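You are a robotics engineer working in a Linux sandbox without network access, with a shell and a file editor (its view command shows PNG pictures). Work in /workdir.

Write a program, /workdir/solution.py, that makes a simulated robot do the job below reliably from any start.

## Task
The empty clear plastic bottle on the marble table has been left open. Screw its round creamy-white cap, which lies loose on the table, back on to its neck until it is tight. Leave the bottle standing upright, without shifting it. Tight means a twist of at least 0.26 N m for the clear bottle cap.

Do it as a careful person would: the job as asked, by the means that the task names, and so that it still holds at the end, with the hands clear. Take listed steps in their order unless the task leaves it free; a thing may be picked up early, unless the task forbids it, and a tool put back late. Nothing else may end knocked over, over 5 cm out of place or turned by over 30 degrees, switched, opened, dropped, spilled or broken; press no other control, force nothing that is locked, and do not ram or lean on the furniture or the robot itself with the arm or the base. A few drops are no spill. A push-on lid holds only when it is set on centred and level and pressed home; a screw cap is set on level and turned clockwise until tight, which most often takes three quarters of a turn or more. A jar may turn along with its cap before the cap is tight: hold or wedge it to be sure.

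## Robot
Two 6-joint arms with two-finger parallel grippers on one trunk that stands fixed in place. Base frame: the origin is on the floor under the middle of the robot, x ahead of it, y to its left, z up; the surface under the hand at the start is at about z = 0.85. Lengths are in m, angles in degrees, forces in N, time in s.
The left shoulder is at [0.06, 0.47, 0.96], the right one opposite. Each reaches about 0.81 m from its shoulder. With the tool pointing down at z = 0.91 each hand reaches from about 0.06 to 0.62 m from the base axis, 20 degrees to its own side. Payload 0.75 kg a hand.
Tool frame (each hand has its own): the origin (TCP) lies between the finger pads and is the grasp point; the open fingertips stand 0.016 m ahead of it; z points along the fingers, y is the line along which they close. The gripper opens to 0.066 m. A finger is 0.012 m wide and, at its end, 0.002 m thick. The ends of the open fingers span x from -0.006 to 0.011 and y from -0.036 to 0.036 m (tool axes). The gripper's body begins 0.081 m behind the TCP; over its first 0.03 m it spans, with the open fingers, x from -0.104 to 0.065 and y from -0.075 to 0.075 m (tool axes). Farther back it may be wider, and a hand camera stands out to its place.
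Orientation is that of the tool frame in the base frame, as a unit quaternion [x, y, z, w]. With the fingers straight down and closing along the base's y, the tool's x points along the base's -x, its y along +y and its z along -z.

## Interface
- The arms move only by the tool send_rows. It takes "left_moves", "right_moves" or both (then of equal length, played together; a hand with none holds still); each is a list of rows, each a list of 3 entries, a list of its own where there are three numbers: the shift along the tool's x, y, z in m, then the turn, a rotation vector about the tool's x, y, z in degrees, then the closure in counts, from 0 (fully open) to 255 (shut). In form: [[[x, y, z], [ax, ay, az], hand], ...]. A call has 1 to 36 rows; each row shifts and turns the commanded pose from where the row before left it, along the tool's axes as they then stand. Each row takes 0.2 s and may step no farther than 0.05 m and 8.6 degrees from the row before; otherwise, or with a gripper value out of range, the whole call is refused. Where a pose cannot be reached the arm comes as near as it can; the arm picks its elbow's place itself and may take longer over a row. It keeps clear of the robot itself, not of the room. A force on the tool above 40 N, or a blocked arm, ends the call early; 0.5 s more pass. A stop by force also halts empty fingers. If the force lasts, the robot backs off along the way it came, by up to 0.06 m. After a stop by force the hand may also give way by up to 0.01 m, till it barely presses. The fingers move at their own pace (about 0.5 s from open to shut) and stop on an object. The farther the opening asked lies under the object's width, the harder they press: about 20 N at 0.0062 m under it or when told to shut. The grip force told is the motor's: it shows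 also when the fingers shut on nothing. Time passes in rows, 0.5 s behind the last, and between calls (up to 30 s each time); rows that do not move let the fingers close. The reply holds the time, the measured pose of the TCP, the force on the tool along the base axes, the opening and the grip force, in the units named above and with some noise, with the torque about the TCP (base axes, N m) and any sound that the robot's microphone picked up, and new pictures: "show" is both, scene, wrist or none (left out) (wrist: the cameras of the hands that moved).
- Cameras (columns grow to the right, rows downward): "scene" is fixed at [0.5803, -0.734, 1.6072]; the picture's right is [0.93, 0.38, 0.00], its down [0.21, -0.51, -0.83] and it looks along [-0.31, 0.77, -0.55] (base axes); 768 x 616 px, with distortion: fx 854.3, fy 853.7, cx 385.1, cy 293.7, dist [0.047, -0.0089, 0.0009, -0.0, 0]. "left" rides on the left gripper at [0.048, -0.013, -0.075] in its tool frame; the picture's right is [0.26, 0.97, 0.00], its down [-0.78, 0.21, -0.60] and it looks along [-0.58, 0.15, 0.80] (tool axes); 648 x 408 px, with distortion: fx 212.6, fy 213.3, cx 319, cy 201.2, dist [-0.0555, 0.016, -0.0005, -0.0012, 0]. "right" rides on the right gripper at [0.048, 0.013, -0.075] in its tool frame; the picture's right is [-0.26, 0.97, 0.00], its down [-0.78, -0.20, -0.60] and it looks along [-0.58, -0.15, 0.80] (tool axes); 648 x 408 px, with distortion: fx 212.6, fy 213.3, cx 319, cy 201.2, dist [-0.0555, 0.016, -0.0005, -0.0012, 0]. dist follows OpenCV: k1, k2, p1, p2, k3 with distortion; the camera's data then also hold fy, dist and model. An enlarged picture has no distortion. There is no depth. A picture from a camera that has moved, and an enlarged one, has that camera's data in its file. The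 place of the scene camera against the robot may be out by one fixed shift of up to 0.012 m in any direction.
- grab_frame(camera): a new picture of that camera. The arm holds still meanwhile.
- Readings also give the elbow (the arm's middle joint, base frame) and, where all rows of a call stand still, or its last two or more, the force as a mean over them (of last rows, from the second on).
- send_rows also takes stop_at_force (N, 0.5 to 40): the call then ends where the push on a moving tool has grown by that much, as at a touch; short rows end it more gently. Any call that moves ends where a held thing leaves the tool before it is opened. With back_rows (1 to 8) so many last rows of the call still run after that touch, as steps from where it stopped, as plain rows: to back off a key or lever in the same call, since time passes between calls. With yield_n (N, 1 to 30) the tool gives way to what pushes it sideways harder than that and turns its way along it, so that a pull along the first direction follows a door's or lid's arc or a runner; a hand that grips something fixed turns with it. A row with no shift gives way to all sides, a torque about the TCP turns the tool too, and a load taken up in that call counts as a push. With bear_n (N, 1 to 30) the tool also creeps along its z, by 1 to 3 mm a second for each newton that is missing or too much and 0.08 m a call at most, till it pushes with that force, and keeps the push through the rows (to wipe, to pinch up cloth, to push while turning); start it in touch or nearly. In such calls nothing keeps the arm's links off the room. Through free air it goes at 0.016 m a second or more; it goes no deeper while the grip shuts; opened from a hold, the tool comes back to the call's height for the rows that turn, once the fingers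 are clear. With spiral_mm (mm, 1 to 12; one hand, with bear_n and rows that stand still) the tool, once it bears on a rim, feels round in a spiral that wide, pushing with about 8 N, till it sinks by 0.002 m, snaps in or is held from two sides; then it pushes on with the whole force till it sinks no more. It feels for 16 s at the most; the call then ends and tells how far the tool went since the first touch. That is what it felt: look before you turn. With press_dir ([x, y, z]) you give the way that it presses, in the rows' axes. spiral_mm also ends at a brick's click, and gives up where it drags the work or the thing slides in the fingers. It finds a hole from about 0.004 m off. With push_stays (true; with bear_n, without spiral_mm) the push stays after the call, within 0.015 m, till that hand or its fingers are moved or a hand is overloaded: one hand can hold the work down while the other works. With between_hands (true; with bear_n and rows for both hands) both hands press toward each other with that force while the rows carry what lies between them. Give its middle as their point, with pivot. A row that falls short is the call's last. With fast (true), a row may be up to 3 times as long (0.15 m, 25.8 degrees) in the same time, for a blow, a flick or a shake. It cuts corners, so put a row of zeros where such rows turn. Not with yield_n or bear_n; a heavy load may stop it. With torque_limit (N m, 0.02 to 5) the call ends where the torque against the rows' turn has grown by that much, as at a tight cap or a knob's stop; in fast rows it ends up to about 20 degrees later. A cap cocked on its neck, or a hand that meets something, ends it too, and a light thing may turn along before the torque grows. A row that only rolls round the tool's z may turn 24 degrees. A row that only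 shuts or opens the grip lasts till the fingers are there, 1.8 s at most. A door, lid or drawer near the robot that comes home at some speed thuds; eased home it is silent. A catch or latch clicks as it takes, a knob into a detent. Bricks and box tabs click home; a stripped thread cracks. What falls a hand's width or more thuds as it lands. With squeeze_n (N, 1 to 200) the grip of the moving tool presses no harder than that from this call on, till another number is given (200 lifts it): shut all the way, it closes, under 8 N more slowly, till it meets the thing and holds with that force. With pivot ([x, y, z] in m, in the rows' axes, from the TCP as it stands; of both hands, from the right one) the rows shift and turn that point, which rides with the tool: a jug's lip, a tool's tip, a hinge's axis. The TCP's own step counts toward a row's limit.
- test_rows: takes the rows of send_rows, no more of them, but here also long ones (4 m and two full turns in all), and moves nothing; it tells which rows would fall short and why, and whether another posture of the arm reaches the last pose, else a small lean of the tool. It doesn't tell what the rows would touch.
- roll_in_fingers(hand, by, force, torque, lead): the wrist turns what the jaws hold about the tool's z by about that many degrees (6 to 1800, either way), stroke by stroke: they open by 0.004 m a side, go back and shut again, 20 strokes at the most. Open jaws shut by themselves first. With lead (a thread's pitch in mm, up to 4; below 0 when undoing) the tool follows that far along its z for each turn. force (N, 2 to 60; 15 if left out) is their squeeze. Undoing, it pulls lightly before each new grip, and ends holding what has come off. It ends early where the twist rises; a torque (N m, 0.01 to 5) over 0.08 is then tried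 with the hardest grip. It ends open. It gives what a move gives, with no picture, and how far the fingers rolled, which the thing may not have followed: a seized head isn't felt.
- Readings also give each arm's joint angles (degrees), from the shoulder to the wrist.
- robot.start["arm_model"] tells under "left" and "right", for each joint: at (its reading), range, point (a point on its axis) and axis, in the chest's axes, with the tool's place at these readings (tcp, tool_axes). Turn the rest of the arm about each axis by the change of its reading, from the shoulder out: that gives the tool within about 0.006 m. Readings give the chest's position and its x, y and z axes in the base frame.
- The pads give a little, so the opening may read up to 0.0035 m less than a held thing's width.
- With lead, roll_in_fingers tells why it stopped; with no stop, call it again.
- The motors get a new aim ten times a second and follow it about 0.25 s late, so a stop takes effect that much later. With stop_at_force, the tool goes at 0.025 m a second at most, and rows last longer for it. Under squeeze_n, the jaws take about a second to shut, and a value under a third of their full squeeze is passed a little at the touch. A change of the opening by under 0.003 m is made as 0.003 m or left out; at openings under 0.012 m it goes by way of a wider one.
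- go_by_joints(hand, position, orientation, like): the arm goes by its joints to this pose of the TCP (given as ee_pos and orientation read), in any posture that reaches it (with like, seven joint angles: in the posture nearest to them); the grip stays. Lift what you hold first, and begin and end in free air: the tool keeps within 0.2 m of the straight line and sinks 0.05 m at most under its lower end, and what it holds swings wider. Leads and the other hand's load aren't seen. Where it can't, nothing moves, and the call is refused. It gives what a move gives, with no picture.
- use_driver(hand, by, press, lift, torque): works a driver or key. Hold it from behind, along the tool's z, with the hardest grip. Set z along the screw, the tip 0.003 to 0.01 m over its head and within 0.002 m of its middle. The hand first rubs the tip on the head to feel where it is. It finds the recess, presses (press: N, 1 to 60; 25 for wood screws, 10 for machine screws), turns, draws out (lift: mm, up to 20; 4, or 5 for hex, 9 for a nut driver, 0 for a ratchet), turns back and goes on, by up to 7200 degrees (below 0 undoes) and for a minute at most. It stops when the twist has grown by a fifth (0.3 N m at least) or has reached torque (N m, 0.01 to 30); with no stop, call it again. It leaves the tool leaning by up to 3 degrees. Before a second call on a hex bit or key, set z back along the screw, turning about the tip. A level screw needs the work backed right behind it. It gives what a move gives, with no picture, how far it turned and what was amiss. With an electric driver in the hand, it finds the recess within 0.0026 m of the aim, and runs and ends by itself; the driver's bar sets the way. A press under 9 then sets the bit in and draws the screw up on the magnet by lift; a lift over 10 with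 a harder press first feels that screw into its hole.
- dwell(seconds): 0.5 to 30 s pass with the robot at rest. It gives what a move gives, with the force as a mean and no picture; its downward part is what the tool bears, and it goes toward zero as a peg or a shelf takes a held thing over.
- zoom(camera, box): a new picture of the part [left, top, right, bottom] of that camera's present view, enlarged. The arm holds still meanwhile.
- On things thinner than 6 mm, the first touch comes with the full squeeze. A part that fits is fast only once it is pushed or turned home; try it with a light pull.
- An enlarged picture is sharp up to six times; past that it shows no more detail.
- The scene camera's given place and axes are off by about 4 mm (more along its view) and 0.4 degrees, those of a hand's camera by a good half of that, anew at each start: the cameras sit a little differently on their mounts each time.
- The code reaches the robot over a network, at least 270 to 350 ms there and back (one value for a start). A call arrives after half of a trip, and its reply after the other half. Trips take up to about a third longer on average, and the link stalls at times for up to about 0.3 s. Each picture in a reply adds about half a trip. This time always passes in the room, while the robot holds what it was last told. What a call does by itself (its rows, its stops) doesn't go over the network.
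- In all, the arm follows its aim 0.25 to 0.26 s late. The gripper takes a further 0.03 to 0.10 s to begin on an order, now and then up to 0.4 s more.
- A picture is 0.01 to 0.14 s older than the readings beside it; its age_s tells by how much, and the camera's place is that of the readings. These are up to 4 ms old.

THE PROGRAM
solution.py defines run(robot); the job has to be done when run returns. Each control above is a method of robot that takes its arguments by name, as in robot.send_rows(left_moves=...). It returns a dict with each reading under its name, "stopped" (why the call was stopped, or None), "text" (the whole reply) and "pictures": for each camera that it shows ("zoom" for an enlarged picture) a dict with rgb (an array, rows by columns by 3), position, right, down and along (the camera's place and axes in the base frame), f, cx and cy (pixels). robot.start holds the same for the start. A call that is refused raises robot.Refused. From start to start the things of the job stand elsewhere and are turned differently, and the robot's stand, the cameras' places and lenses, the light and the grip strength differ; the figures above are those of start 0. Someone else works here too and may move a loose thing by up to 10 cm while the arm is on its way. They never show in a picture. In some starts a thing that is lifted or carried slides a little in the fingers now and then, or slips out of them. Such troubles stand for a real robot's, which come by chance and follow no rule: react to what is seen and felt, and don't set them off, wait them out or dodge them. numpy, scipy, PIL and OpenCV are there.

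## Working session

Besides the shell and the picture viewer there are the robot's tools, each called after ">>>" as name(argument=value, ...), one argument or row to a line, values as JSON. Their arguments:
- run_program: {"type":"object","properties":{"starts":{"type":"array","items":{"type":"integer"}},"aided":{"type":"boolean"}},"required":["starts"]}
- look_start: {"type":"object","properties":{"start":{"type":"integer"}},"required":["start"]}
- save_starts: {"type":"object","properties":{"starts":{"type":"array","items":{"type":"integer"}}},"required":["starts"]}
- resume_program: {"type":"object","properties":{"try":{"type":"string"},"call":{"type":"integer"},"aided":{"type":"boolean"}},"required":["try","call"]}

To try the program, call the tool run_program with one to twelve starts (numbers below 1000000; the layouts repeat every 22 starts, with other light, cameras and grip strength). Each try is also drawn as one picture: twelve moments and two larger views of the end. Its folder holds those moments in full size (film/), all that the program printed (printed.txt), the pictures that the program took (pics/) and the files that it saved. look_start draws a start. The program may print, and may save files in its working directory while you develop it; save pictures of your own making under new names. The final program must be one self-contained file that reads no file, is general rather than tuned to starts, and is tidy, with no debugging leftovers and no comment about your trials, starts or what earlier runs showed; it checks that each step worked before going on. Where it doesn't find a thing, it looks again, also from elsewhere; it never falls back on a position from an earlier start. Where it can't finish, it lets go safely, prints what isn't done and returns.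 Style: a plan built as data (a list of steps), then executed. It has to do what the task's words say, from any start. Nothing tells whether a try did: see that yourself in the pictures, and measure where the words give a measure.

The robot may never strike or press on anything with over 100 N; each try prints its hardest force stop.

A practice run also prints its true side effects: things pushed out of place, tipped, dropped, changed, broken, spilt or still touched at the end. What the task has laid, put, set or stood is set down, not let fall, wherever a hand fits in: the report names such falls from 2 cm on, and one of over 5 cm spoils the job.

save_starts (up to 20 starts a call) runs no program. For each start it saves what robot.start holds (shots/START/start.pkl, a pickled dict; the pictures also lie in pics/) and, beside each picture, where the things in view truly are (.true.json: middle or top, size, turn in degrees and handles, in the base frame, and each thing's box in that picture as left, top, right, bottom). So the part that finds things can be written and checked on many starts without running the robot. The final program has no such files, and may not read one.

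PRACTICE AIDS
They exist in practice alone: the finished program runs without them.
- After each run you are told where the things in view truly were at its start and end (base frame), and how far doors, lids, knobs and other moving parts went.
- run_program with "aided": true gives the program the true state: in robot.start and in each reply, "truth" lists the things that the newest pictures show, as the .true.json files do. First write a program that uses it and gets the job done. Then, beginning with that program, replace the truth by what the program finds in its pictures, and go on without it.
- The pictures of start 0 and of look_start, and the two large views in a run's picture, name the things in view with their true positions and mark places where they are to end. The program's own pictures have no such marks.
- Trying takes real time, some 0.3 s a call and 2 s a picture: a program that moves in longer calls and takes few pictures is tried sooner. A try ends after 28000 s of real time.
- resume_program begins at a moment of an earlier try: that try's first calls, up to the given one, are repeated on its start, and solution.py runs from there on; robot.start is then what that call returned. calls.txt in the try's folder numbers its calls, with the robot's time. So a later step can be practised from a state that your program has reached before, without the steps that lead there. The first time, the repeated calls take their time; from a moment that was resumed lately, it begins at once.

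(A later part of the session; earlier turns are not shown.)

```bash
cd /workdir && python dev/sm.py 022
```

```text
022_start1 F0.22 F0.34 w53 g0.068,6 hov[-4,1,1]t0 d112/112t1 s110/110t9 !! the cap does not go over the neck| hov[-4,1,-1]t2 d112/111t2 s111/111t3 !! the cap does not go over the neck| hov[-4,1,-1]t3 d111/111t3 s106/105t16 rel t0 lean0 sh6 turned 277 tw [0.27, 0.38, 0.41] true 277 z0.957 t0 sh6
022_start2 F0.29 F0.35 w55 g0.028,30 hov[2,0,-1]t1 d112/111t3 s108/105t19 !! the cap does not go over the neck| !! the bottle is not where it was| !! the right hand was stopped on its way| !! the cap is nowhere to be seen|
022_start3 F0.4 F0.44 w56 !! the right hand cannot get at the cap| !! the bottle is not where it was| F0.35 F0.44 w58 g0.022,21 hov[0,-2,1]t1 d112/112t1 s104/103t5 rel t0 lean0 sh7 turned 278 tw [0.25, 0.38, 0.40] true 279 z0.957 t0 sh6
022_start4 F0.35 F0.34 w54 g0.014,21 hov[-1,2,2]t3 d111/112t2 s110/106t17 !! the cap does not go over the neck| !! the bottle is not where it was| !! the cap is nowhere to be seen| !! the left hand was stopped on its way|
022_start5 !! the bottle is not where it was| F0.36 F0.46 w58 !! the left hand cannot get at the cap| F0.38 F0.44 w53 !! the left hand cannot get at the cap| F0.42 F0.42 w56 !! the left hand cannot get at the cap|
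022_start20 F0.31 F0.44 w54 g0.018,21 hov[1,1,2]t1 d111/112t2 s101/102t0 rel t0 lean14 sh11 turned 285 tw [0.27, 0.36, 0.48] true 285 z0.957 t0 sh11
```

```bash
cd /workdir; ls; ls dev src; wc -l src/*; cat src/p1.py
```

```text
dev
pics
runs
shots
solution.py
src
start0
view
dev:
an1.py
an10.py
an10b.py
an11.py
an11b.py
an12.py
an13.py
an14.py
an2.py
an3.py
an4.py
an5.py
an6.py
an7.py
an8.py
an9.py
c1.py
c2.py
ds.py
dv.py
e1.py
e2.py
e3.py
e4.py
e5.py
e6.py
e7.py
fits.py
idx.py
kin.py
lg
lib0.py
lib1.py
mk
mont.py
patch1.py
patch2.py
show.py
show2.py
sm.py
t1.py
vis0.py
vis1.py
vis2.py

src:
hook.py
p1.py
p2.py
p3.py
p4.py
x1.py
x2.py
x3.py
   46 src/hook.py
   82 src/p1.py
  265 src/p2.py
  276 src/p3.py
  419 src/p4.py
   12 src/x1.py
    7 src/x2.py
   32 src/x3.py
 1139 total
"""Screw the loose cap on to the clear bottle.

One hand holds the bottle by its shoulder; the other fetches the cap, sets it on the neck and
turns it tight.  Both things are found by fitting their edges in the pictures.  The bottle, seen
from above, also shows how each hand truly stands, which the motors' readings do not.
Lengths are in m and angles in degrees, unless a name or a comment says otherwise.
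"""
from dataclasses import dataclass
from typing import Callable

import cv2
import numpy as np
from scipy.spatial import cKDTree
from scipy.spatial.transform import Rotation

UP = np.array([0.0, 0.0, 1.0])
TABLE = 0.85

# Heights over the bottle's foot, and the cap's size.
COLLAR, MOUTH, CAP_SEAT, HOLD_HEIGHT = 0.096, 0.112, 0.103, 0.085
CAP_HEIGHT, CAP_WIDTH = 0.016, 0.0425


class Failed(Exception):
    """A step did not work out. `resume` names the step to go on from, if not the usual one."""

    def __init__(self, reason, resume=None):
        super().__init__(reason)
        self.resume = resume


# ---------------------------------------------------------------- geometry

def unit(v):
    return v / np.linalg.norm(v, axis=-1, keepdims=True)


def length(v):
    return float(np.linalg.norm(v))


def turn(vector):
    """Rotation matrix of a rotation vector."""
    return Rotation.from_rotvec(vector, degrees=True).as_matrix()


def turn_vector(matrix):
    return Rotation.from_matrix(matrix).as_rotvec(degrees=True)


def upright(axis):
    """The smallest rotation that makes an axis vertical."""
    return Rotation.align_vectors([UP], [axis])[0].as_matrix()


def tilt_of(axis):
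    return float(np.degrees(np.arccos(np.clip(axis[2], -1, 1))))


def bearing(v):
    return float(np.degrees(np.arctan2(v[1], v[0])))


def wrap(angle):
    return (angle + 180) % 360 - 180


def hand_axes(heading, lean=0.0, roll=0.0):
    """Fingers down, then tipped forward along the heading by lean, then rolled clockwise."""
    return turn(heading * UP) @ turn([0, 180 - lean, 0]) @ turn(roll * UP)


def box_points(low, high):
    """Points that fill a box given in mm."""
    sides = [np.linspace(a, b, int(np.ceil((b - a) / 14)) + 1) for a, b in zip(low, high)]
    return np.stack(np.meshgrid(*sides), -1).reshape(-1, 3) / 1000


def gap(points, others):
    return float(cKDTree(others).query(points)[0].min())
```

```bash
cd /workdir; cat src/p2.py
```

```text
# ---------------------------------------------------------------- shapes
# A shape is a table of edge points: position, tangent, and a sign that tells which side of the
# edge is the brighter one (0: either).  A round thing's own x axis points at the camera.

def ring(height, radius, count, first=0, last=360, sign=0):
    """Edge points on a level circle, given in mm."""
    angle = np.radians(first + (np.arange(count) + 0.5) / count * (last - first))
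    c, s, one = np.cos(angle), np.sin(angle), np.ones(count)
    return np.c_[radius * c / 1000, radius * s / 1000, height * one / 1000, -s, c, 0 * one, sign * one]


def outline(corners, eye, count, sign=0, cut=None):
    """Edge points on the outline of a convex body, without the edges between `cut` corners."""
    rays = corners - eye
    along = unit(rays.mean(0))
    across = unit(np.cross(along, np.eye(3)[np.argmin(np.abs(along))]))
    flat = np.c_[rays @ across, rays @ np.cross(along, across)] / (rays @ along)[:, None]
    a = cv2.convexHull((flat * 1000).astype(np.float32), returnPoints=False)[:, 0]
    b = np.roll(a, -1)
    if cut is not None:
        keep = ~(cut[a] & cut[b])
        a, b = a[keep], b[keep]
    arc = np.r_[0, np.cumsum(np.linalg.norm(flat[b] - flat[a], axis=1))]
    at = (np.arange(count) + 0.5) / count * arc[-1]
    k = np.searchsorted(arc, at) - 1
    step = corners[b[k]] - corners[a[k]]
    share = (at - arc[k]) / (arc[k + 1] - arc[k])
    return np.c_[corners[a[k]] + step * share[:, None], unit(step), np.full(count, sign)]


BOTTLE_PROFILE = [(0, 33), (1.5, 36.3), (5, 37), (58, 37), (62.5, 36), (66, 34), (89, 19)]
BOTTLE_BODY = np.vstack([ring(h, r, 120)[:, :3] for h, r in BOTTLE_PROFILE])
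CAP_BODY = np.vstack([ring(h, r, 120)[:, :3] for h, r in [(0, 21.8), (1, 21.5), (15, 21.4), (16, 20.4)]])
BOTTLE_SKIN = np.vstack([ring(h, np.interp(h, [60, 88], [37, 22]), 24)[:, :3] for h in range(0, 113, 8)])
HAND_BODY = np.vstack([box_points(*box) for box in [
    ((-10, -45, -15), (15, 45, 16)),      # fingertips
    ((-22, -60, -75), (30, 60, -35)),     # fingers
    ((-38, -75, -125), (38, 75, -78)),    # rail and motor
    ((-35, -35, -230), (35, 35, -125)),   # wrist
    ((30, -32, -105), (68, 32, -62)),     # camera
    ((-112, -30, -135), (-38, 30, -81)),  # mount on the other side
]])


def bottle_edges(eye):
    """Outline, collar, the ring in the base, and the far rim of the mouth."""
    return np.vstack([outline(BOTTLE_BODY, eye, 64), ring(95.7, 21.2, 40), ring(96, 18.5, 28),
                      ring(3, 24.25, 40), ring(112.3, 18.5, 12, 110, 250)])


def cap_edges(eye):
    """The bright top and, as far as the side shows, its ribs and lower rim."""
    parts = [ring(15.6, 21.2, 48, sign=1)]
    count = int(16 * min(1.0, 2 * (eye[0] - 0.022) / max(eye[2], 1e-3)))
    if count > 4:
        ribs = ring(7, 21.8, count, -50, 50)
        ribs[:, 3:6] = UP
        parts += [ribs, ring(0, 21.8, count, -65, 65)]
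    return np.vstack(parts)


def near_cap_edges(eye):
    """Outline and near top edge, for close views in which the hand shades the cap."""
    parts = [outline(CAP_BODY, eye, 96)]
    if eye[0] > 0.03:
        parts.append(ring(15.5, 21.0, 24, -60, 60))
    return np.vstack(parts)


def finger_edges(eye, opening):
    """Outline of the two dark wedges that are a hand's fingertips, in the tool frame."""
    parts = []
    for side in (1, -1):
        corners = np.array([[x, side * (opening * 500 + 0.1 * d + t), 16 - d] for d in (0, 35)
                            for x in (-1 - 0.27 * d, 9 + 0.22 * d) for t in (0, 1.3 + 0.36 * d)]) / 1000
        parts.append(outline(corners, eye, 60, sign=0.4, cut=corners[:, 2] < 0))
    return np.vstack(parts)


@dataclass(frozen=True)
class Thing:
    name: str
    edges: Callable
    key: float     # height of its clearest edges
    middle: float  # height of its middle
    size: float    # radius of a ball that holds it
    sure: float    # edge score from which a fit counts


BOTTLE = Thing('bottle', bottle_edges, key=0.09, middle=0.058, size=0.055, sure=0.36)
CAP = Thing('cap', cap_edges, key=0.016, middle=0.008, size=0.026, sure=0.56)
NEAR_CAP = Thing('cap', near_cap_edges, key=0.016, middle=0.008, size=0.026, sure=0.38)


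# ---------------------------------------------------------------- fitting shapes to pictures

class Picture:
    """A picture with its camera, and the directions of its edges."""

    def __init__(self, data, eye, axes, contrast=0.001):
        self.data, self.eye, self.axes, self.contrast = data, eye, axes, contrast
        self.grey = np.log(data['rgb'].astype(np.float32).mean(2) + 25)
        self.fields, self.mask = {}, np.ones_like(self.grey)

    def pixel(self, points):
        d = self.data
        p = ((np.asarray(points) - self.eye) @ self.axes.T).astype(np.float32)
        depth = np.maximum(p[..., 2], 1e-3)
        a, b = p[..., 0] / depth, p[..., 1] / depth
        if 'dist' in d:
            k1, k2, p1, p2, _ = (float(k) for k in d['dist'])
            r = np.minimum(a * a + b * b, 4)
            k = 1 + r * (k1 + k2 * r)
            a, b = a * k + 2 * p1 * a * b + p2 * (r + 2 * a * a), b * k + p1 * (r + 2 * b * b) + 2 * p2 * a * b
        return np.stack([a * d['f'] + d['cx'], b * d.get('fy', d['f']) + d['cy']], -1).astype(np.float32)

    def shows(self, points):
        pixels = self.pixel(points)
        return ((pixels > 0) & (pixels < self.grey.shape[::-1])).all(-1)

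    def scale(self, point):
        """Pixels per metre at a point."""
        return self.data['f'] / max((point - self.eye) @ self.axes[2], 0.02)

    def hide(self, points):
        """Leave out the edges of a convex thing that stands in the way."""
        hull = cv2.convexHull(self.pixel(points)).round().astype(np.int32)
        cv2.fillConvexPoly(self.mask, hull, 0)
        cv2.polylines(self.mask, [hull], True, 0, 9)

    def field(self, spread):
        """Edge directions without and with their sign; a faint edge counts nearly like a strong one."""
        spread = round(spread * 2) / 2
        if not self.fields:
            smooth = cv2.GaussianBlur(self.grey, (0, 0), 1.0)
            gx, gy = cv2.Sobel(smooth, cv2.CV_32F, 1, 0), cv2.Sobel(smooth, cv2.CV_32F, 0, 1)
            size = np.hypot(gx, gy) + 1e-9
            weight = self.mask / (size + 2 * np.median(size) + self.contrast)
            layers = [(gx * gx - gy * gy) / size, 2 * gx * gy / size, gx, gy]
            self.fields[0] = (np.dstack(layers) * weight[..., None]).astype(np.float32)
        if spread not in self.fields:
            self.fields[spread] = cv2.GaussianBlur(self.fields[0], (0, 0), spread)
        return self.fields[spread]

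    def support(self, edges, origins, frames, spread):
        """For each of some like poses of a shape: how well the picture's edges follow it, up to 1."""
        pixels = self.pixel(origins[:, None] + edges[:, :3] @ frames)
        seen = cv2.remap(self.field(spread), pixels, None, cv2.INTER_LINEAR)
        mid = len(origins) // 2
        ahead = (edges[:, :3] + 3e-4 * edges[:, 3:6]) @ (frames if frames.ndim == 2 else frames[mid])
        tx, ty = unit(self.pixel(origins[mid] + ahead) - pixels[mid] + 1e-6).T
        sign = edges[:, 6]
        wanted = np.c_[(1 - sign) * (ty * ty - tx * tx), (1 - sign) * -2 * tx * ty, sign * ty, -sign * tx]
        return seen.reshape(len(origins), -1) @ wanted.ravel().astype(np.float32) / len(edges)


@dataclass
class Fit:
    foot: np.ndarray
    axis: np.ndarray = None
    score: float = 0.0

    def at(self, height):
        return self.foot + height * self.axis

    def points(self, body):
        return self.foot + body @ upright(self.axis)


def best_of(fits):
    return max(fits, key=lambda fit: fit.score)


def facing(foot, axis, eye):
    """Axes, as rows, of a round thing whose x points at the camera."""
    x = eye - foot
    x = unit(x - (x * axis).sum(-1, keepdims=True) * axis)
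    return np.stack([x, np.cross(axis, x), np.broadcast_to(axis, x.shape)], -2)


def climb(score, start, spread, seed=0, count=240, rounds=9):
    """Maximise a score by the cross-entropy method."""
    random = np.random.default_rng(seed)
    mean, root = np.array(start, float), np.diag(spread)
    for _ in range(rounds):
        tries = mean + random.standard_normal((count, len(mean))) @ root.T
        tries[count // 2] = mean
        best = tries[np.argsort(-score(tries))[:count // 8]]
        mean = best.mean(0)
        root = np.linalg.cholesky(0.7 * np.cov(best.T) + 0.3 * root @ root.T + 1e-16 * np.eye(len(mean)))
    return mean, float(score(mean[None])[0])


def refine(picture, thing, fit, doubt, blur, seed=0):
    """Improve a pose. `doubt` is how far it may be off across the view, along it, and in tilt."""
    frame = facing(fit.foot, fit.axis, picture.eye)
    edges = thing.edges(frame @ (picture.eye - fit.foot))
    centre = fit.at(thing.key)
    ray = unit(centre - picture.eye)
    shifts = np.array([frame[1], np.cross(ray, frame[1]), ray])

    def pose(x):
        axis = unit(fit.axis + x[..., 3:] @ frame[:2])
        return centre + x[..., :3] @ shifts - thing.key * axis, axis

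    def score(x):
        feet, axes = pose(x)
        return picture.support(edges, feet, facing(feet, axes, picture.eye), blur)

    across, along, tilt = doubt
    best, value = climb(score, np.zeros(5), [across, across, along, np.radians(tilt), np.radians(tilt)], seed)
    return Fit(*pose(best), value)


def fit_near(picture, thing, guess, doubt, tries=4):
    """The best pose near a guess, coarse to fine."""
    blur = max(1.0, 0.0007 * picture.scale(guess.foot))
    fine = (0.0007, min(doubt[1], 0.002), min(doubt[2], 1.0))
    coarse = [refine(picture, thing, guess, doubt, blur, seed) for seed in range(tries)]
    return best_of(refine(picture, thing, fit, fine, 0.5) for fit in coarse)


def likely_places(picture, thing, centre, reach, most):
    """The places on the table round a centre that look most like the thing."""
    tile = 0.09
    cells = np.arange(-tile / 2, tile / 2, 0.003)
    patch = np.stack(np.meshgrid(cells, cells, [0]), -1).reshape(-1, 3)
    count = int(np.ceil(reach / tile - 0.5))
    feet, values = [], []
    for i in range(-count, count + 1):
        for j in range(-count, count + 1):
            middle = centre + [tile * i, tile * j, 0]
            if picture.shows(middle + patch[::29]).any():
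                frame = facing(middle, UP, picture.eye)
                edges = thing.edges(frame @ (picture.eye - middle))
                feet.extend(middle + patch)
                values.extend(picture.support(edges, middle + patch, frame, 0.0015 * picture.scale(middle)))
    feet, values, places = np.array(feet), np.array(values), []
    while len(places) < most and len(values):
        places.append(Fit(feet[np.argmax(values)], UP))
        far = np.linalg.norm(feet - places[-1].foot, axis=1) > 0.015
        feet, values = feet[far], values[far]
    return places


def fit_fingers(pictures, position, axes, opening, doubt):
    """The pose of a hand whose fingertips the pictures show, and the fit's score."""
    shapes = [finger_edges(axes.T @ (picture.eye - position), opening) for picture in pictures]

    def scorer(blur):
        def score(x):
            frames = np.swapaxes(turn(x[:, 3:]) @ axes, 1, 2)
            values = [p.support(s, position + x[:, :3], frames, blur) for p, s in zip(pictures, shapes)]
            return np.mean(values, 0) - 2e-4 * (x[:, 3:] ** 2).sum(1)
        return score

    fits = []
    for seed in range(4):
        x, _ = climb(scorer(10), np.zeros(6), [doubt] * 3 + [1] * 3, seed, count=500)
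        x, _ = climb(scorer(3), x, [0.001] * 3 + [1.5] * 3, seed)
        fits.append(climb(scorer(1), x, [0.0004] * 3 + [0.7] * 3, seed))
    x, score = max(fits, key=lambda fit: fit[1])
    return position + x[:3], turn(x[3:]) @ axes, score
```

```bash
cd /workdir; cat src/p3.py
```

```text
# ---------------------------------------------------------------- the robot

class Link:
    """The robot, with its newest readings."""

    def __init__(self, robot):
        self.robot, self.readings = robot, dict(robot.start)

    def call(self, control, **arguments):
        reply = getattr(self.robot, control)(**arguments)
        self.readings.update(reply)
        return reply


class Camera:
    """The fixed camera."""
    doubt = (0.003, 0.002, 0.2)

    def __init__(self, link, name):
        self.link, self.name = link, name

    def place(self, eye, axes):
        return eye, axes

    def take(self, control, **arguments):
        data, = self.link.call(control, camera=self.name, **arguments)['pictures'].values()
        axes = Rotation.from_matrix(np.array([data['right'], data['down'], data['along']])).as_matrix()
        return Picture(data, *self.place(np.array(data['position'], float), axes))

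    def frame(self):
        return self.take('grab_frame')

    def close_up(self, frame, point, radius):
        """An enlarged picture of the ball round a point; `frame` is this camera's whole view."""
        size = np.array(frame.grey.shape[::-1])
        rim = frame.pixel(point + radius * np.vstack([frame.axes[:2], -frame.axes[:2]]))
        half = size * np.clip((np.ptp(rim, axis=0) / size).max(), 1 / 6, 0.98) / 2
        middle = np.clip((rim.min(0) + rim.max(0)) / 2, half, size - half)
        return self.take('zoom', box=[int(v) for v in (*(middle - half), *(middle + half))])


class HandCamera(Camera):
    """A hand's camera; `shift` is where it truly sits against its given place, in the tool frame."""
    doubt = (0.004, 0.006, 2.5)

    def __init__(self, arm):
        super().__init__(arm.link, arm.side)
        self.arm, self.shift = arm, np.zeros(3)

    def place(self, eye, axes):
        tcp, tool = self.arm.pose()
        return tcp + self.arm.level @ (eye - tcp) + tool @ self.shift, axes @ self.arm.level.T


class Arm:
    """One arm. Orientations are true ones: `level` turns what the motors read into them."""
    JOINTS = [0, 1, 3, 4, 5, 6]
    SLACK = np.array([0.05, 0.8, 0.4, 0.1, 0.15, 0.1])  # half the play that friction leaves a joint
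    NIMBLE = [0, 3, 4, 5]                                # the joints with little of it
    WRIST, REACH = 0.2, 0.59                             # TCP to wrist, and wrist to shoulder at most

    def __init__(self, link, side):
        self.link, self.side = link, side
        model, chest = link.readings['arm_model'][side], np.array(link.readings['chest position'])
        self.home_joints = np.array(model['at'])[self.JOINTS]
        self.joint_axes = unit(np.array(model['axis'])[self.JOINTS])
        self.joint_points = np.array(model['point'])[self.JOINTS] + chest
        self.limits = np.array(model['range'])[self.JOINTS]
        self.home = np.array(model['tcp']) + chest, Rotation.from_matrix(np.array(model['tool_axes']).T).as_matrix()
        self.shoulder = self.joint_points[1]
        self.level = np.eye(3)
        self.camera = HandCamera(self)
        self.closure = 0
        self.aim = self.joints()                          # the joint angles last commanded
        self.sag = np.array([0, -0.4, 0, 0, -0.1, 0])     # aim less angle, in the middle of the play

    def read(self, name):
        return np.array(self.link.readings[f'{self.side}_{name}'])

    def pose(self):
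        return self.read('ee_pos'), self.level @ Rotation.from_quat(self.read('orientation')).as_matrix()

    def heading(self, point):
        return bearing(point - self.shoulder)

    # Kinematics

    def forward(self, joints):
        """Position, orientation and Jacobian (per radian) of the tool, and where the joints are."""
        rotation, shift, axes, points = np.eye(3), np.zeros(3), [], []
        for axis, point, step in zip(self.joint_axes, self.joint_points,
                                     turn(self.joint_axes * (joints - self.home_joints)[:, None])):
            axes.append(rotation @ axis)
            points.append(rotation @ point + shift)
            shift = shift + rotation @ (point - step @ point)
            rotation = rotation @ step
        position = rotation @ self.home[0] + shift
        jacobian = np.vstack([np.cross(axes, position - np.array(points)).T, np.transpose(axes)])
        return position, self.level @ rotation @ self.home[1], jacobian, points

    def inverse(self, position, axes, joints):
        """The joint angles near the given ones for a pose, or None."""
        weight = np.array([1, 1, 1, 0.2, 0.2, 0.2])
        for _ in range(60):
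            at, facing_now, jacobian, _ = self.forward(joints)
            error = weight * np.r_[position - at, np.radians(self.level.T @ turn_vector(axes @ facing_now.T))]
            if length(error) < 2e-5:
                return joints
            jacobian = weight[:, None] * jacobian
            step = np.degrees(np.linalg.solve(jacobian.T @ jacobian + 1e-5 * np.eye(6), jacobian.T @ error))
            joints = joints + step / max(1, np.abs(step).max() / 15)
        return None

    def joints(self):
        read = self.read('joint angles')[self.JOINTS]
        exact = self.inverse(*self.pose(), read)
        return read if exact is None else exact

    def reaches(self, position, axes):
        return length(position - self.WRIST * (self.level.T @ axes)[:, 2] - self.shoulder) < self.REACH

    def posture(self, position, axes):
        """Joint angles for a pose, with the elbow up and the forearm unrolled."""
        swivel = self.home_joints[0] + self.joint_axes[0, 2] * (self.heading(position) - self.heading(self.home[0]))
        for pitch in (80, -45):
            joints = self.inverse(position, axes, np.array([swivel, 15, 85, 0, pitch, 0.0]))
            if joints is not None:
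                joints = wrap(joints)
                if abs(joints[3]) < 80 and (joints > self.limits[:, 0]).all() and (joints < self.limits[:, 1]).all():
                    return joints
        raise Failed(f'the {self.side} hand cannot reach {np.round(position, 2)}')

    def leaning(self, position, roll=0.0):
        """The steepest orientation in which the hand reaches a position."""
        for lean in range(0, 80, 2):
            axes = hand_axes(self.heading(position), lean, roll)
            if self.reaches(position, axes):
                break
        return position, axes

    def nearest(self, position, axes):
        """The pose, drawn towards the shoulder as far as its reach asks."""
        inward = unit((self.shoulder - position) * [1, 1, 0])
        for distance in np.arange(0, 0.3, 0.005):
            if self.reaches(position + distance * inward, axes):
                break
        return position + distance * inward, axes

    def body(self, joints):
        """Points that fill the hand and the forearm in a posture."""
        position, axes, _, points = self.forward(joints)
        forearm = np.linspace(position - self.WRIST * axes[:, 2], points[2], 12)
        rods = [forearm + offset for offset in 0.035 * np.vstack([np.eye(3), -np.eye(3)])]
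        return np.vstack([position + HAND_BODY @ axes.T, *rods])

    # Motion

    def send(self, aims, **options):
        """Run the joints through a list of aims. Gives the last reply."""
        poses = [self.forward(aim)[:2] for aim in [self.aim, *aims]]
        rows = [[(old.T @ (to - at)).tolist(), turn_vector(old.T @ new).tolist(), self.closure]
                for (at, old), (to, new) in zip(poses, poses[1:])]
        before = self.joints()
        for first in range(0, len(rows), 36):
            reply = self.link.call('send_rows', **{f'{self.side}_moves': rows[first:first + 36]}, **options)
            if reply['stopped'] or 'out of reach' in reply['text']:
                self.aim = self.joints()
                return reply
        self.aim = np.array(aims[-1])
        now = self.joints()
        if 'bear_n' in options:
            self.aim = now + self.sag
        else:
            lag, moved = self.aim - now, now - before
            self.sag = np.where(np.abs(moved) > 0.2, lag - np.sign(moved) * self.SLACK, self.sag)
            self.sag = np.clip(self.sag, lag - 1.5 * self.SLACK, lag + 1.5 * self.SLACK)
        return reply

    def drive(self, aims, step):
        """Move through free air along aims, in rows no longer than step."""
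        path = [self.aim]
        for aim in aims:
            start, count = path[-1], 1
            while True:
                piece = np.linspace(start, aim, count + 1)
                poses = [self.forward(joints) for joints in piece]
                if all(length(a[0] - b[0]) < step and length(turn_vector(a[1].T @ b[1])) < 8.4
                       for a, b in zip(poses, poses[1:])):
                    break
                count += 1 + count // 4
            path.extend(piece[1:])
        reply = self.send(path[1:] + path[-1:])
        if reply['stopped']:
            raise Failed(f'the {self.side} hand was stopped on its way')

    def aim_for(self, joints):
        return joints + self.sag + self.SLACK * np.clip((joints - self.joints()) / 0.1, -1, 1)

    def swing(self, position, axes, step=0.04):
        """Go to a pose by the joints."""
        joints = self.posture(position, axes)
        if joints[4] * self.aim[4] > 0:
            return self.drive([self.aim_for(joints)], step)
        # The wrist bends through straight on the way, which rows of poses cannot describe.
        reply = self.link.call('go_by_joints', hand=self.side, position=position.tolist(), like=np.insert(joints, 2, 0).tolist(),
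                               orientation=Rotation.from_matrix(self.level.T @ axes).as_quat().tolist())
        DBG('by joints', joints, self.joints(), reply['time_s'])  #DBG
        if reply['stopped']:
            self.aim = self.joints()
            raise Failed(f'the {self.side} hand was stopped on its way')
        self.aim = joints

    def slide(self, position, axes, step=0.025):
        """Go to a pose in a straight line."""
        start, old = self.pose()
        first = joints = self.joints()
        rotation = turn_vector(old.T @ axes)
        count = int(max(length(position - start) / 0.02, length(rotation) / 8)) + 1
        path = []
        for share in np.arange(1, count + 1) / count:
            joints = self.inverse(start + share * (position - start), old @ turn(share * rotation), joints)
            if joints is None:
                raise Failed(f'the {self.side} hand cannot reach {np.round(position, 2)}')
            path.append(joints)
        self.drive([b + self.sag + self.SLACK * np.clip((b - a) / 0.1, -1, 1)
                    for a, b in zip([first, *path], path)], step)

    def settle(self, position, axes, across=0.0008, along=0.002, angle=0.7):
        """Work off what friction has left of a move, with the nimble joints alone where they will do."""
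        for _ in range(8):
            at, now = self.pose()
            weight = np.zeros((6, 6))
            weight[:3, :3] = now.T / np.array([across, across, along])[:, None]
            weight[3:, 3:] = np.eye(3) / np.radians(angle)
            error = weight @ np.r_[position - at, np.radians(self.level.T @ turn_vector(axes @ now.T))]
            DBG('settle', self.side, (now.T @ (position - at) * 1000).round(1), turn_vector(now.T @ axes).round(1), self.sag.round(1))  #DBG
            if length(error[:3]) < 1 and length(error[3:]) < 1.2:
                return
            joints = self.joints()
            jacobian = weight @ self.forward(joints)[2]
            step = np.zeros(6)
            step[self.NIMBLE] = np.linalg.lstsq(jacobian[:, self.NIMBLE], error, rcond=None)[0]
            if length(jacobian @ step - error) > 0.9:
                step = np.linalg.solve(jacobian.T @ jacobian + 10 * np.eye(6), jacobian.T @ error)
            step, lag = np.degrees(step), self.aim - joints
            lead = np.where(step > 0, np.maximum(lag, self.sag + self.SLACK), np.minimum(lag, self.sag - self.SLACK))
            self.drive([joints + np.where(np.abs(step) > 0.03, step + lead, self.sag)], 0.02)

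    def go(self, position, axes, step=0.025, **tolerances):
        self.slide(position, axes, step)
        self.settle(position, axes, **tolerances)

    def shift(self, by):
        """Move the aim of a hand that is held fast."""
        row = [(self.pose()[1].T @ by).tolist(), [0, 0, 0], self.closure]
        self.link.call('send_rows', **{f'{self.side}_moves': [row] + [[[0, 0, 0], *row[1:]]] * 2})
        self.aim = self.joints() + self.sag

    def twist(self, angle, pivot, **options):
        """Turn clockwise about the vertical through a point of the tool. Gives angle and torque."""
        before = self.pose()[1]
        down, count, still = before.T @ -UP, int(np.ceil(abs(angle) / 8)), [0, 0, 0]
        rows = [[still, (down * angle / count).tolist(), self.closure]] * count + [[still, still, self.closure]] * 2
        self.link.call('send_rows', **{f'{self.side}_moves': rows}, pivot=pivot.tolist(),
                       press_dir=(np.sign(angle) * down).tolist(), **options)
        self.aim = self.joints() + self.sag
        axes = self.pose()[1]
        return -turn_vector(axes @ before.T)[2], -(self.level @ self.read('wrist_torque')) @ axes[:, 2] / down[2]

    def grip(self, opening, squeeze=20):
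        """Open or shut the fingers where the hand is. Gives the opening they came to."""
        self.closure = int(round(255 * (1 - opening / 0.066)))
        self.send([self.joints() + self.sag], squeeze_n=squeeze)
        return float(self.read('width'))
```

```bash
cd /workdir; cat src/p4.py
```

```text
# ---------------------------------------------------------------- the job

OPEN, AJAR, SHUT = 0.066, 0.057, 0.0
GRASP = np.array([0.0, 0.0, 0.012])            # the point of the tool that goes on the cap's axis
FINGER_CORNER = np.array([0.011, 0.0, 0.016])  # the lowest point of a leaning finger
PITCH, THREAD = 0.004, 270                     # the thread's lead per turn, and its least length
TWIST = 0.36                                   # N m beyond free running; tight is 0.26
SEARCH_CENTRES = [(0.36, 0.0), (0.56, 0.0), (0.3, 0.24), (0.3, -0.24), (0.52, 0.24), (0.52, -0.24)]


def grasp_pose(foot, heading, lean):
    """The pose that has a cap between the fingers, with their tips just above its lower rim."""
    axes = hand_axes(heading, lean)
    return foot + (0.0035 - axes[2] @ (FINGER_CORNER - GRASP)) * UP - axes @ GRASP, axes


class Job:
    def __init__(self, robot):
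        self.link = Link(robot)
        self.arms = [Arm(self.link, side) for side in ('left', 'right')]
        self.scene = Camera(self.link, 'scene')
        self.worker, self.holder = self.arms
        self.bottle = self.cap = None  # where their feet are
        self.holding = False           # whether the holder has the bottle

    # Looking

    def confirm(self, camera, frame, thing, guess, doubt=None):
        """Fit a thing in an enlarged picture of where it is thought to be. Gives the fit or None."""
        doubt = doubt or camera.doubt
        picture = camera.close_up(frame, guess.at(thing.middle), thing.size + 2 * doubt[0])
        fit = fit_near(picture, thing, guess, doubt, tries=6)
        DBG.fit(picture, thing, fit, camera.name)  #DBG
        return fit if fit.score > thing.sure else None

    def search(self, camera, thing, centre, reach=0.13):
        """Look for a thing on the table round a centre. Gives the fit or None."""
        frame = camera.frame()
        if not frame.shows(centre + np.vstack([np.zeros(3), np.eye(3), -np.eye(3)]) * reach / 2).any():
            return None
        picture = camera.close_up(frame, centre + thing.middle * UP, reach + thing.size)
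        fits = [refine(picture, thing, place, camera.doubt, 1.0)
                for place in likely_places(picture, thing, centre, reach, 10)]
        DBG('search', thing.name, camera.name, centre, sorted([round(f.score, 2) for f in fits])[::-1][:5])  #DBG
        for fit in sorted(fits, key=lambda fit: -fit.score)[:2]:
            if fit.score > 0.6 * thing.sure and (found := self.confirm(camera, frame, thing, fit)):
                return found
        return None

    def find(self, thing, last_seen):
        """Where a thing stands: by the fixed camera, or else by a hand's camera from above."""
        centres = [np.array([x, y, TABLE]) for x, y in SEARCH_CENTRES]
        if last_seen is not None:
            centres = [np.r_[last_seen[:2], TABLE], *sorted(centres, key=lambda c: length(c - last_seen))]
        for centre in centres:
            if fit := self.search(self.scene, thing, centre):
                ray = unit(fit.foot - self.scene.frame().eye)
                return fit.foot + ray * (TABLE - fit.foot[2]) / ray[2]
        for centre in centres:
            arm = self.worker if self.holding else min(self.arms, key=lambda a: length(a.shoulder - centre))
            arm.swing(*arm.leaning(centre + 0.27 * UP + 0.13 * unit(arm.shoulder - centre) * [1, 1, 0]))
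            fit = self.search(arm.camera, thing, centre)
            self.park(arm)
            if fit:
                return np.r_[fit.foot[:2], TABLE]
        raise Failed(f'the {thing.name} is nowhere to be seen')

    def view_bottle(self, doubt, also=None, hidden=None):
        """Look at the bottle from above; this also levels the working hand. Gives the picture."""
        arm = self.worker
        guess = Fit(self.bottle, UP)
        middle, radius = guess.at(BOTTLE.middle), BOTTLE.size + 2 * doubt[0]
        if also is not None:
            middle, radius = (middle + also) / 2, 0.08
        picture = arm.camera.close_up(arm.camera.frame(), middle, radius)
        if hidden is not None:
            picture.hide(hidden)
        fit = fit_near(picture, BOTTLE, guess, doubt, tries=8)
        DBG.fit(picture, BOTTLE, fit, 'view')  #DBG
        if fit.score < BOTTLE.sure * (0.7 if self.holding else 1):
            raise Failed('the bottle is not where it was', resume='clear the view')
        tcp, correction = arm.pose()[0], upright(fit.axis)
        arm.level = correction @ arm.level
        self.bottle = tcp + correction @ (fit.foot - tcp)
        return Picture(picture.data, tcp + correction @ (picture.eye - tcp), picture.axes @ correction.T, 1.5)

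    def view_holder(self, doubt):
        """How far the holder truly stands from where it reads, against the bottle; this also levels it."""
        arm = self.worker
        position, axes = self.holder.pose()
        back = -unit(axes[:, 2] * [1, 1, 0])
        middle_roll = wrap(arm.heading(self.bottle) + 180 - bearing(back))
        poses = [arm.leaning(self.bottle + 0.17 * UP + 0.02 * back, roll)
                 for roll in np.clip([middle_roll - 50, middle_roll + 50], -165, 165)]
        pictures, feet = [], []
        for pose in sorted(poses, key=lambda pose: length(arm.posture(*pose) - arm.joints())):
            arm.swing(*pose)
            pictures.append(self.view_bottle((0.003, 0.003, 1.0), also=position))
            feet.append(self.bottle)
        self.bottle = np.mean(feet, 0)
        for picture, foot in zip(pictures, feet):
            picture.eye = picture.eye + self.bottle - foot
        seen, seen_axes, score = fit_fingers(pictures, position + self.offset, axes, self.holder.read('width'), doubt)
        DBG.fingers(pictures, seen, seen_axes, self.holder.read('width'), score, position, axes)  #DBG
        if score < 0.18:
            raise Failed('the holding hand is not to be seen beside the bottle')
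        self.holder.level = seen_axes @ axes.T @ self.holder.level
        self.offset = seen - position

    def view_cap(self, doubt):
        """Look at the cap from close by, and note where it is. Gives the fit or None."""
        camera = self.worker.camera
        fit = self.confirm(camera, camera.frame(), NEAR_CAP, Fit(self.cap, UP), doubt)
        if fit:
            self.cap = fit.at(CAP_HEIGHT / 2) - CAP_HEIGHT / 2 * UP
        return fit

    def view_carried(self):
        """See how the cap lies in the fingers. Gives its pose in the base frame."""
        arm = self.worker
        self.check_grip()
        position, axes = arm.pose()
        guess, frame = Fit(position + axes @ self.carried.foot, axes @ self.carried.axis), arm.camera.frame()
        fit = (self.confirm(arm.camera, frame, NEAR_CAP, guess, (0.002, 0.002, 3.0))
               or self.confirm(arm.camera, frame, NEAR_CAP, guess, (0.005, 0.005, 8.0)) or guess)
        self.carried = Fit(axes.T @ (fit.foot - position), axes.T @ fit.axis)
        DBG('carried', self.carried.at(0.008), np.degrees(np.arcsin(self.carried.axis[:2])))  #DBG
        return fit

    def check_grip(self):
        if abs(self.worker.read('width') - CAP_WIDTH) > 0.003:
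            raise Failed('the cap is not in the fingers', resume='find the cap')

    # Moving about

    def rise(self, arm):
        position, axes = arm.pose()
        if position[2] < TABLE + 0.19:
            arm.slide(*arm.nearest(np.r_[position[:2], TABLE + 0.2], axes))

    def park(self, arm):
        """Take a hand that is in free air up and out to its own side."""
        self.rise(arm)
        arm.swing(*arm.leaning(np.array([0.24, 0.6 * arm.shoulder[1], TABLE + 0.27])))

    def release_bottle(self):
        """If the holder is at the bottle: stop pressing, open, and back out along the fingers."""
        holder = self.holder
        position, axes = holder.pose()
        if tilt_of(-axes[:, 2]) > 75 and position[2] < TABLE + 0.14:
            for _ in range(4):
                if holder.closure and holder.read('contact_force')[2] > 2:
                    holder.shift(0.004 * UP)
                    DBG.truth(f'unload {holder.pose()[0]} {holder.read("contact_force")}')  #DBG
            holder.grip(OPEN)
            DBG.truth(f'holder open {holder.pose()[0]} {holder.read("contact_force")}')  #DBG
            axes = holder.pose()[1]
            position = position + 0.008 * UP
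            holder.go(position, axes, across=0.004, along=0.006, angle=3.0)
            DBG.truth(f'holder up {holder.pose()[0]} {holder.read("contact_force")}')  #DBG
            holder.slide(position - 0.07 * axes[:, 2] + 0.01 * UP, axes, step=0.012)
            holder.slide(position - 0.14 * axes[:, 2] + 0.07 * UP, axes)
        self.holding = False

    def hold_pose(self, standoff, height=HOLD_HEIGHT):
        """The holder's pose, as it will read it, so far short of the bottle's axis."""
        axes = hand_axes(self.holder.heading(self.bottle), 88)
        return self.bottle + height * UP - standoff * unit(axes[:, 2] * [1, 1, 0]) - self.offset, axes

    def lookout(self):
        """Where the carried cap leaves the hand's camera a view of the neck."""
        return self.bottle + (MOUTH + 0.03) * UP + 0.025 * unit((self.bottle - self.worker.shoulder) * [1, 1, 0])

    def carry_pose(self, foot):
        """The pose that holds the carried cap level at a place."""
        lean = np.degrees(np.arctan2(-self.carried.axis[0], -self.carried.axis[2]))
        for more in range(0, 40, 2):
            axes = hand_axes(self.worker.heading(self.bottle), lean + more)
            position = foot + CAP_HEIGHT / 2 * UP - axes @ self.carried.at(CAP_HEIGHT / 2)
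            if self.worker.reaches(position, axes):
                break
        return position, axes

    def carried_height(self):
        position, axes = self.worker.pose()
        return (position + axes @ self.carried.at(CAP_HEIGHT / 2) - self.bottle)[2] - CAP_HEIGHT / 2

    def choose_grasp(self):
        """Heading and lean, as steep as may be, that reach cap and neck and keep clear of bottle and holder."""
        arm, found = self.worker, []
        others = cKDTree(np.vstack([self.bottle + BOTTLE_SKIN, self.offset + self.holder.body(self.holder.joints())]))
        options = [(lean + abs(swivel) / 8, arm.heading(self.cap) - swivel, lean)
                   for lean in range(0, 46, 3) for swivel in range(-160, 161, 20)]
        for cost, heading, lean in sorted(options):
            position, axes = grasp_pose(self.cap, heading, lean)
            way_in = [(position - back * axes[:, 2], axes) for back in (0.03, 0)]
            if all(arm.reaches(*pose) for pose in [*way_in, grasp_pose(self.lookout(), arm.heading(self.bottle), lean)]):
                try:
                    room = min(others.query(arm.body(arm.posture(*pose)))[0].min() for pose in way_in)
                except Failed:
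                    continue
                found += [(room - cost / 4000, heading, lean)] * int(room > 0.008)
                if room > 0.022:
                    break
        if not found:
            raise Failed(f'the {arm.side} hand cannot get at the cap', resume='clear the view')
        DBG('grasp', max(found), arm.heading(self.cap))  #DBG
        return max(found)[1:]

    def roll_range(self):
        """The rolls that keep the working hand's camera mount away from the holder's."""
        return (-165, -5) if self.worker.side == 'left' else (5, 165)

    def stroke(self):
        """Lean, and first and last heading, of a stroke: a roll, or a leaning hand's swing round the neck."""
        arm, above = self.worker, self.cap + 0.016 * UP
        for lean in range(0, 50, 2):
            ends = arm.heading(self.cap) - np.array((-40, 40) if lean else self.roll_range())
            if all(arm.reaches(*grasp_pose(above, heading, lean)) for heading in ends):
                return lean, *ends
        raise Failed('the hand does not reach round the neck', resume='clear the view')

    def take_seated_cap(self, heading, lean):
        """Come down round the cap on the neck and shut the fingers."""
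        arm = self.worker
        arm.slide(*grasp_pose(self.cap + 0.016 * UP, heading, lean))
        fit = self.view_cap((0.002, 0.002, 2.0))
        if not fit or tilt_of(fit.axis) > 8:
            raise Failed('the cap does not sit level on the neck', resume='find the cap')
        arm.go(*grasp_pose(self.cap, heading, lean), step=0.008, across=0.001, along=0.0015, angle=1.0)
        DBG.truth('before regrip')  #DBG
        arm.grip(SHUT)
        self.check_grip()

    def leave_seated_cap(self):
        arm = self.worker
        arm.grip(AJAR)
        position, axes = arm.pose()
        arm.slide(position + 0.016 * UP, axes)

    # The steps

    def clear_view(self):
        self.rise(self.worker)
        self.release_bottle()
        for arm in (self.worker, self.holder):
            self.park(arm)

    def find_things(self):
        self.bottle = self.find(BOTTLE, self.bottle)
        self.cap = self.find(CAP, self.cap)

        def strain(arm):
            return max(length(arm.shoulder - self.bottle), length(arm.shoulder - self.cap) - 0.13)
        self.worker, self.holder = sorted(self.arms, key=strain)
        self.offset = np.zeros(3)

    def survey_bottle(self):
        for height, doubt in ((0.21, (0.01, 0.006, 3.0)), (0.17, (0.003, 0.003, 1.0))):
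            self.worker.swing(*self.worker.leaning(self.bottle + height * UP))
            self.view_bottle(doubt)

    def hold_bottle(self):
        holder = self.holder
        holder.swing(*self.hold_pose(0.19, 0.2))
        holder.slide(*self.hold_pose(0.075, HOLD_HEIGHT + 0.02))
        self.view_holder(0.01)
        holder.go(*self.hold_pose(0.04), across=0.002, along=0.004, angle=1.5)
        self.view_holder(0.002)
        holder.go(*self.hold_pose(0.0), step=0.01, across=0.0015, along=0.003, angle=1.2)
        DBG.truth('before grip')  #DBG
        width = holder.grip(SHUT, squeeze=5)
        DBG.truth(f'light grip {width}')  #DBG
        if not 0.043 < width < 0.06:
            raise Failed('the fingers did not get the bottle by its shoulder')
        self.holding = True
        width = holder.grip(SHUT)
        holder.send([holder.aim] * 8, bear_n=4, press_dir=[1, 0, 0], push_stays=True)
        DBG.truth(f'pressed {holder.read("width")} {holder.pose()[0]} {holder.read("contact_force")}')  #DBG

    def measure_neck(self):
        """Find the neck against the hand's roll axis: views from two sides cancel the camera's own error."""
        arm, rows, places, levels = self.worker, [], [], []
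        for roll in self.roll_range():
            arm.swing(*arm.leaning(self.bottle + 0.15 * UP, roll))
            self.view_bottle((0.003, 0.002, 1.0))
            rows.append(np.c_[np.eye(3), -arm.pose()[1][:, :2]])
            places.append(self.bottle)
            levels.append(arm.level)
        solution = np.linalg.lstsq(np.vstack(rows), np.concatenate(places), rcond=None)[0]
        self.bottle = solution[:3]
        arm.camera.shift[:2] += solution[3:]
        DBG('neck', solution, turn_vector(levels[0]), turn_vector(levels[1]))  #DBG
        arm.level = self.neck_level = Rotation.from_matrix(np.array(levels)).mean().as_matrix()

    def find_cap(self):
        arm = self.worker
        arm.grip(OPEN)
        self.rise(arm)
        for _ in range(2):
            arm.swing(*arm.leaning(self.cap + 0.18 * UP + 0.05 * unit((arm.shoulder - self.cap) * [1, 1, 0])))
            if fit := self.search(arm.camera, CAP, self.cap):
                self.cap = fit.at(CAP_HEIGHT) - CAP_HEIGHT * UP
                return
            self.park(arm)
            self.cap = self.find(CAP, self.cap)
        raise Failed('the hand does not see the cap')

    def pick_cap(self):
        arm = self.worker
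        heading, lean = self.choose_grasp()
        position, axes = grasp_pose(self.cap, heading, lean)
        above = arm.nearest(position - 0.15 * axes[:, 2], axes)
        arm.swing(*above)
        for distance, doubt in ((0.04, (0.005, 0.005, 2.0)), (0.018, (0.002, 0.002, 2.0))):
            arm.slide(*arm.nearest(position - distance * axes[:, 2], axes))
            if not self.view_cap(doubt):
                arm.slide(*above)
                raise Failed('the cap is not where it was')
            position, axes = grasp_pose(self.cap, heading, lean)
        arm.go(position, axes, step=0.008, across=0.0015, along=0.002, angle=1.5)
        DBG.truth('before pick')  #DBG
        width = arm.grip(SHUT)
        DBG.truth(f'picked {width}')  #DBG
        self.check_grip()
        position, axes = arm.pose()
        self.carried = Fit(axes.T @ (self.cap - position), axes.T @ UP)
        arm.slide(position - 0.03 * axes[:, 2], axes)
        DBG.truth('lifted')  #DBG
        self.view_carried()
        arm.slide(*above)
        DBG.truth('up')  #DBG

    def set_cap_on(self):
        arm = self.worker
        arm.swing(*self.carry_pose(self.lookout()))
        DBG.truth('over')  #DBG
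        self.view_bottle((0.004, 0.004, 1.5), hidden=self.view_carried().points(CAP_BODY))
        arm.go(*self.carry_pose(self.bottle + (MOUTH + 0.004) * UP), step=0.01)
        DBG.truth('hover')  #DBG
        down = (arm.pose()[1].T @ -UP).tolist()
        arm.send([arm.aim] * 12, bear_n=3, press_dir=down)
        self.view_carried()
        DBG.truth(f'down {self.carried_height():.4f}')  #DBG
        if self.carried_height() > CAP_SEAT + 0.004:
            arm.send([arm.aim] * 10, bear_n=5, spiral_mm=5, press_dir=down)
            self.view_carried()
            DBG.truth(f'spiral {self.carried_height():.4f}')  #DBG
        if self.carried_height() > CAP_SEAT + 0.004:
            arm.slide(*self.carry_pose(self.bottle + (MOUTH + 0.025) * UP))
            raise Failed('the cap does not go over the neck')
        position, axes = arm.pose()
        self.cap, self.turned = position + axes @ self.carried.foot, 0.0
        self.leave_seated_cap()
        DBG.truth('released')  #DBG
        arm.level = self.neck_level

    def screw_cap(self):
        arm, free, twists = self.worker, [], [0.0]
        lean, first, last = self.stroke()
        DBG('stroke', lean, first, last)  #DBG
        while self.turned < 3 * THREAD:
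            self.take_seated_cap(first, lean)
            left, tight = first - last, False
            while left > 3 and not tight:
                if self.turned > THREAD - 45 or twists[-1] > 0.12:
                    angle, torque = arm.twist(4, GRASP, bear_n=4)
                else:
                    angle, torque = arm.twist(min(left, 24), GRASP, bear_n=4, torque_limit=0.25)
                    free.append(torque)
                left, self.turned = left - max(angle, 2), self.turned + angle
                twists.append(torque - min(np.median(free), 0.2))
                tight = np.mean(twists[-2:]) > TWIST or twists[-1] > TWIST + 0.12
                DBG.truth(f'turned {self.turned:.0f} torque {torque:.2f} twist {twists[-1]:.2f} holder {self.holder.read("wrist_torque")[2]}')  #DBG
            self.leave_seated_cap()
            if tight:
                if self.turned < THREAD - 70:
                    raise Failed('the cap jams before it is home')
                return
        raise Failed('the cap does not get tight')

    def let_go(self):
        arm = self.worker
        position, axes = arm.pose()
        arm.slide(*arm.nearest(position - 0.04 * axes[:, 2], axes))
        DBG.truth('worker up')  #DBG
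        self.release_bottle()
        DBG.truth('holder out')  #DBG

    def check_result(self):
        self.worker.grip(OPEN)
        fit = self.view_cap((0.004, 0.003, 2.0))
        self.park(self.worker)
        self.park(self.holder)
        DBG.truth('end')  #DBG


# ---------------------------------------------------------------- the plan

@dataclass(frozen=True)
class Step:
    name: str
    action: Callable
    resume: str  # the step to go on from if this one fails


PLAN = [
    Step('clear the view', Job.clear_view, resume='clear the view'),
    Step('find the bottle and the cap', Job.find_things, resume='clear the view'),
    Step('look the bottle over', Job.survey_bottle, resume='clear the view'),
    Step('hold the bottle', Job.hold_bottle, resume='clear the view'),
    Step('measure the neck', Job.measure_neck, resume='clear the view'),
    Step('find the cap', Job.find_cap, resume='clear the view'),
    Step('pick up the cap', Job.pick_cap, resume='find the cap'),
    Step('set the cap on the neck', Job.set_cap_on, resume='set the cap on the neck'),
    Step('screw the cap tight', Job.screw_cap, resume='let go'),
    Step('let go', Job.let_go, resume='let go'),
    Step('check the result', Job.check_result, resume='check the result'),
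]
```

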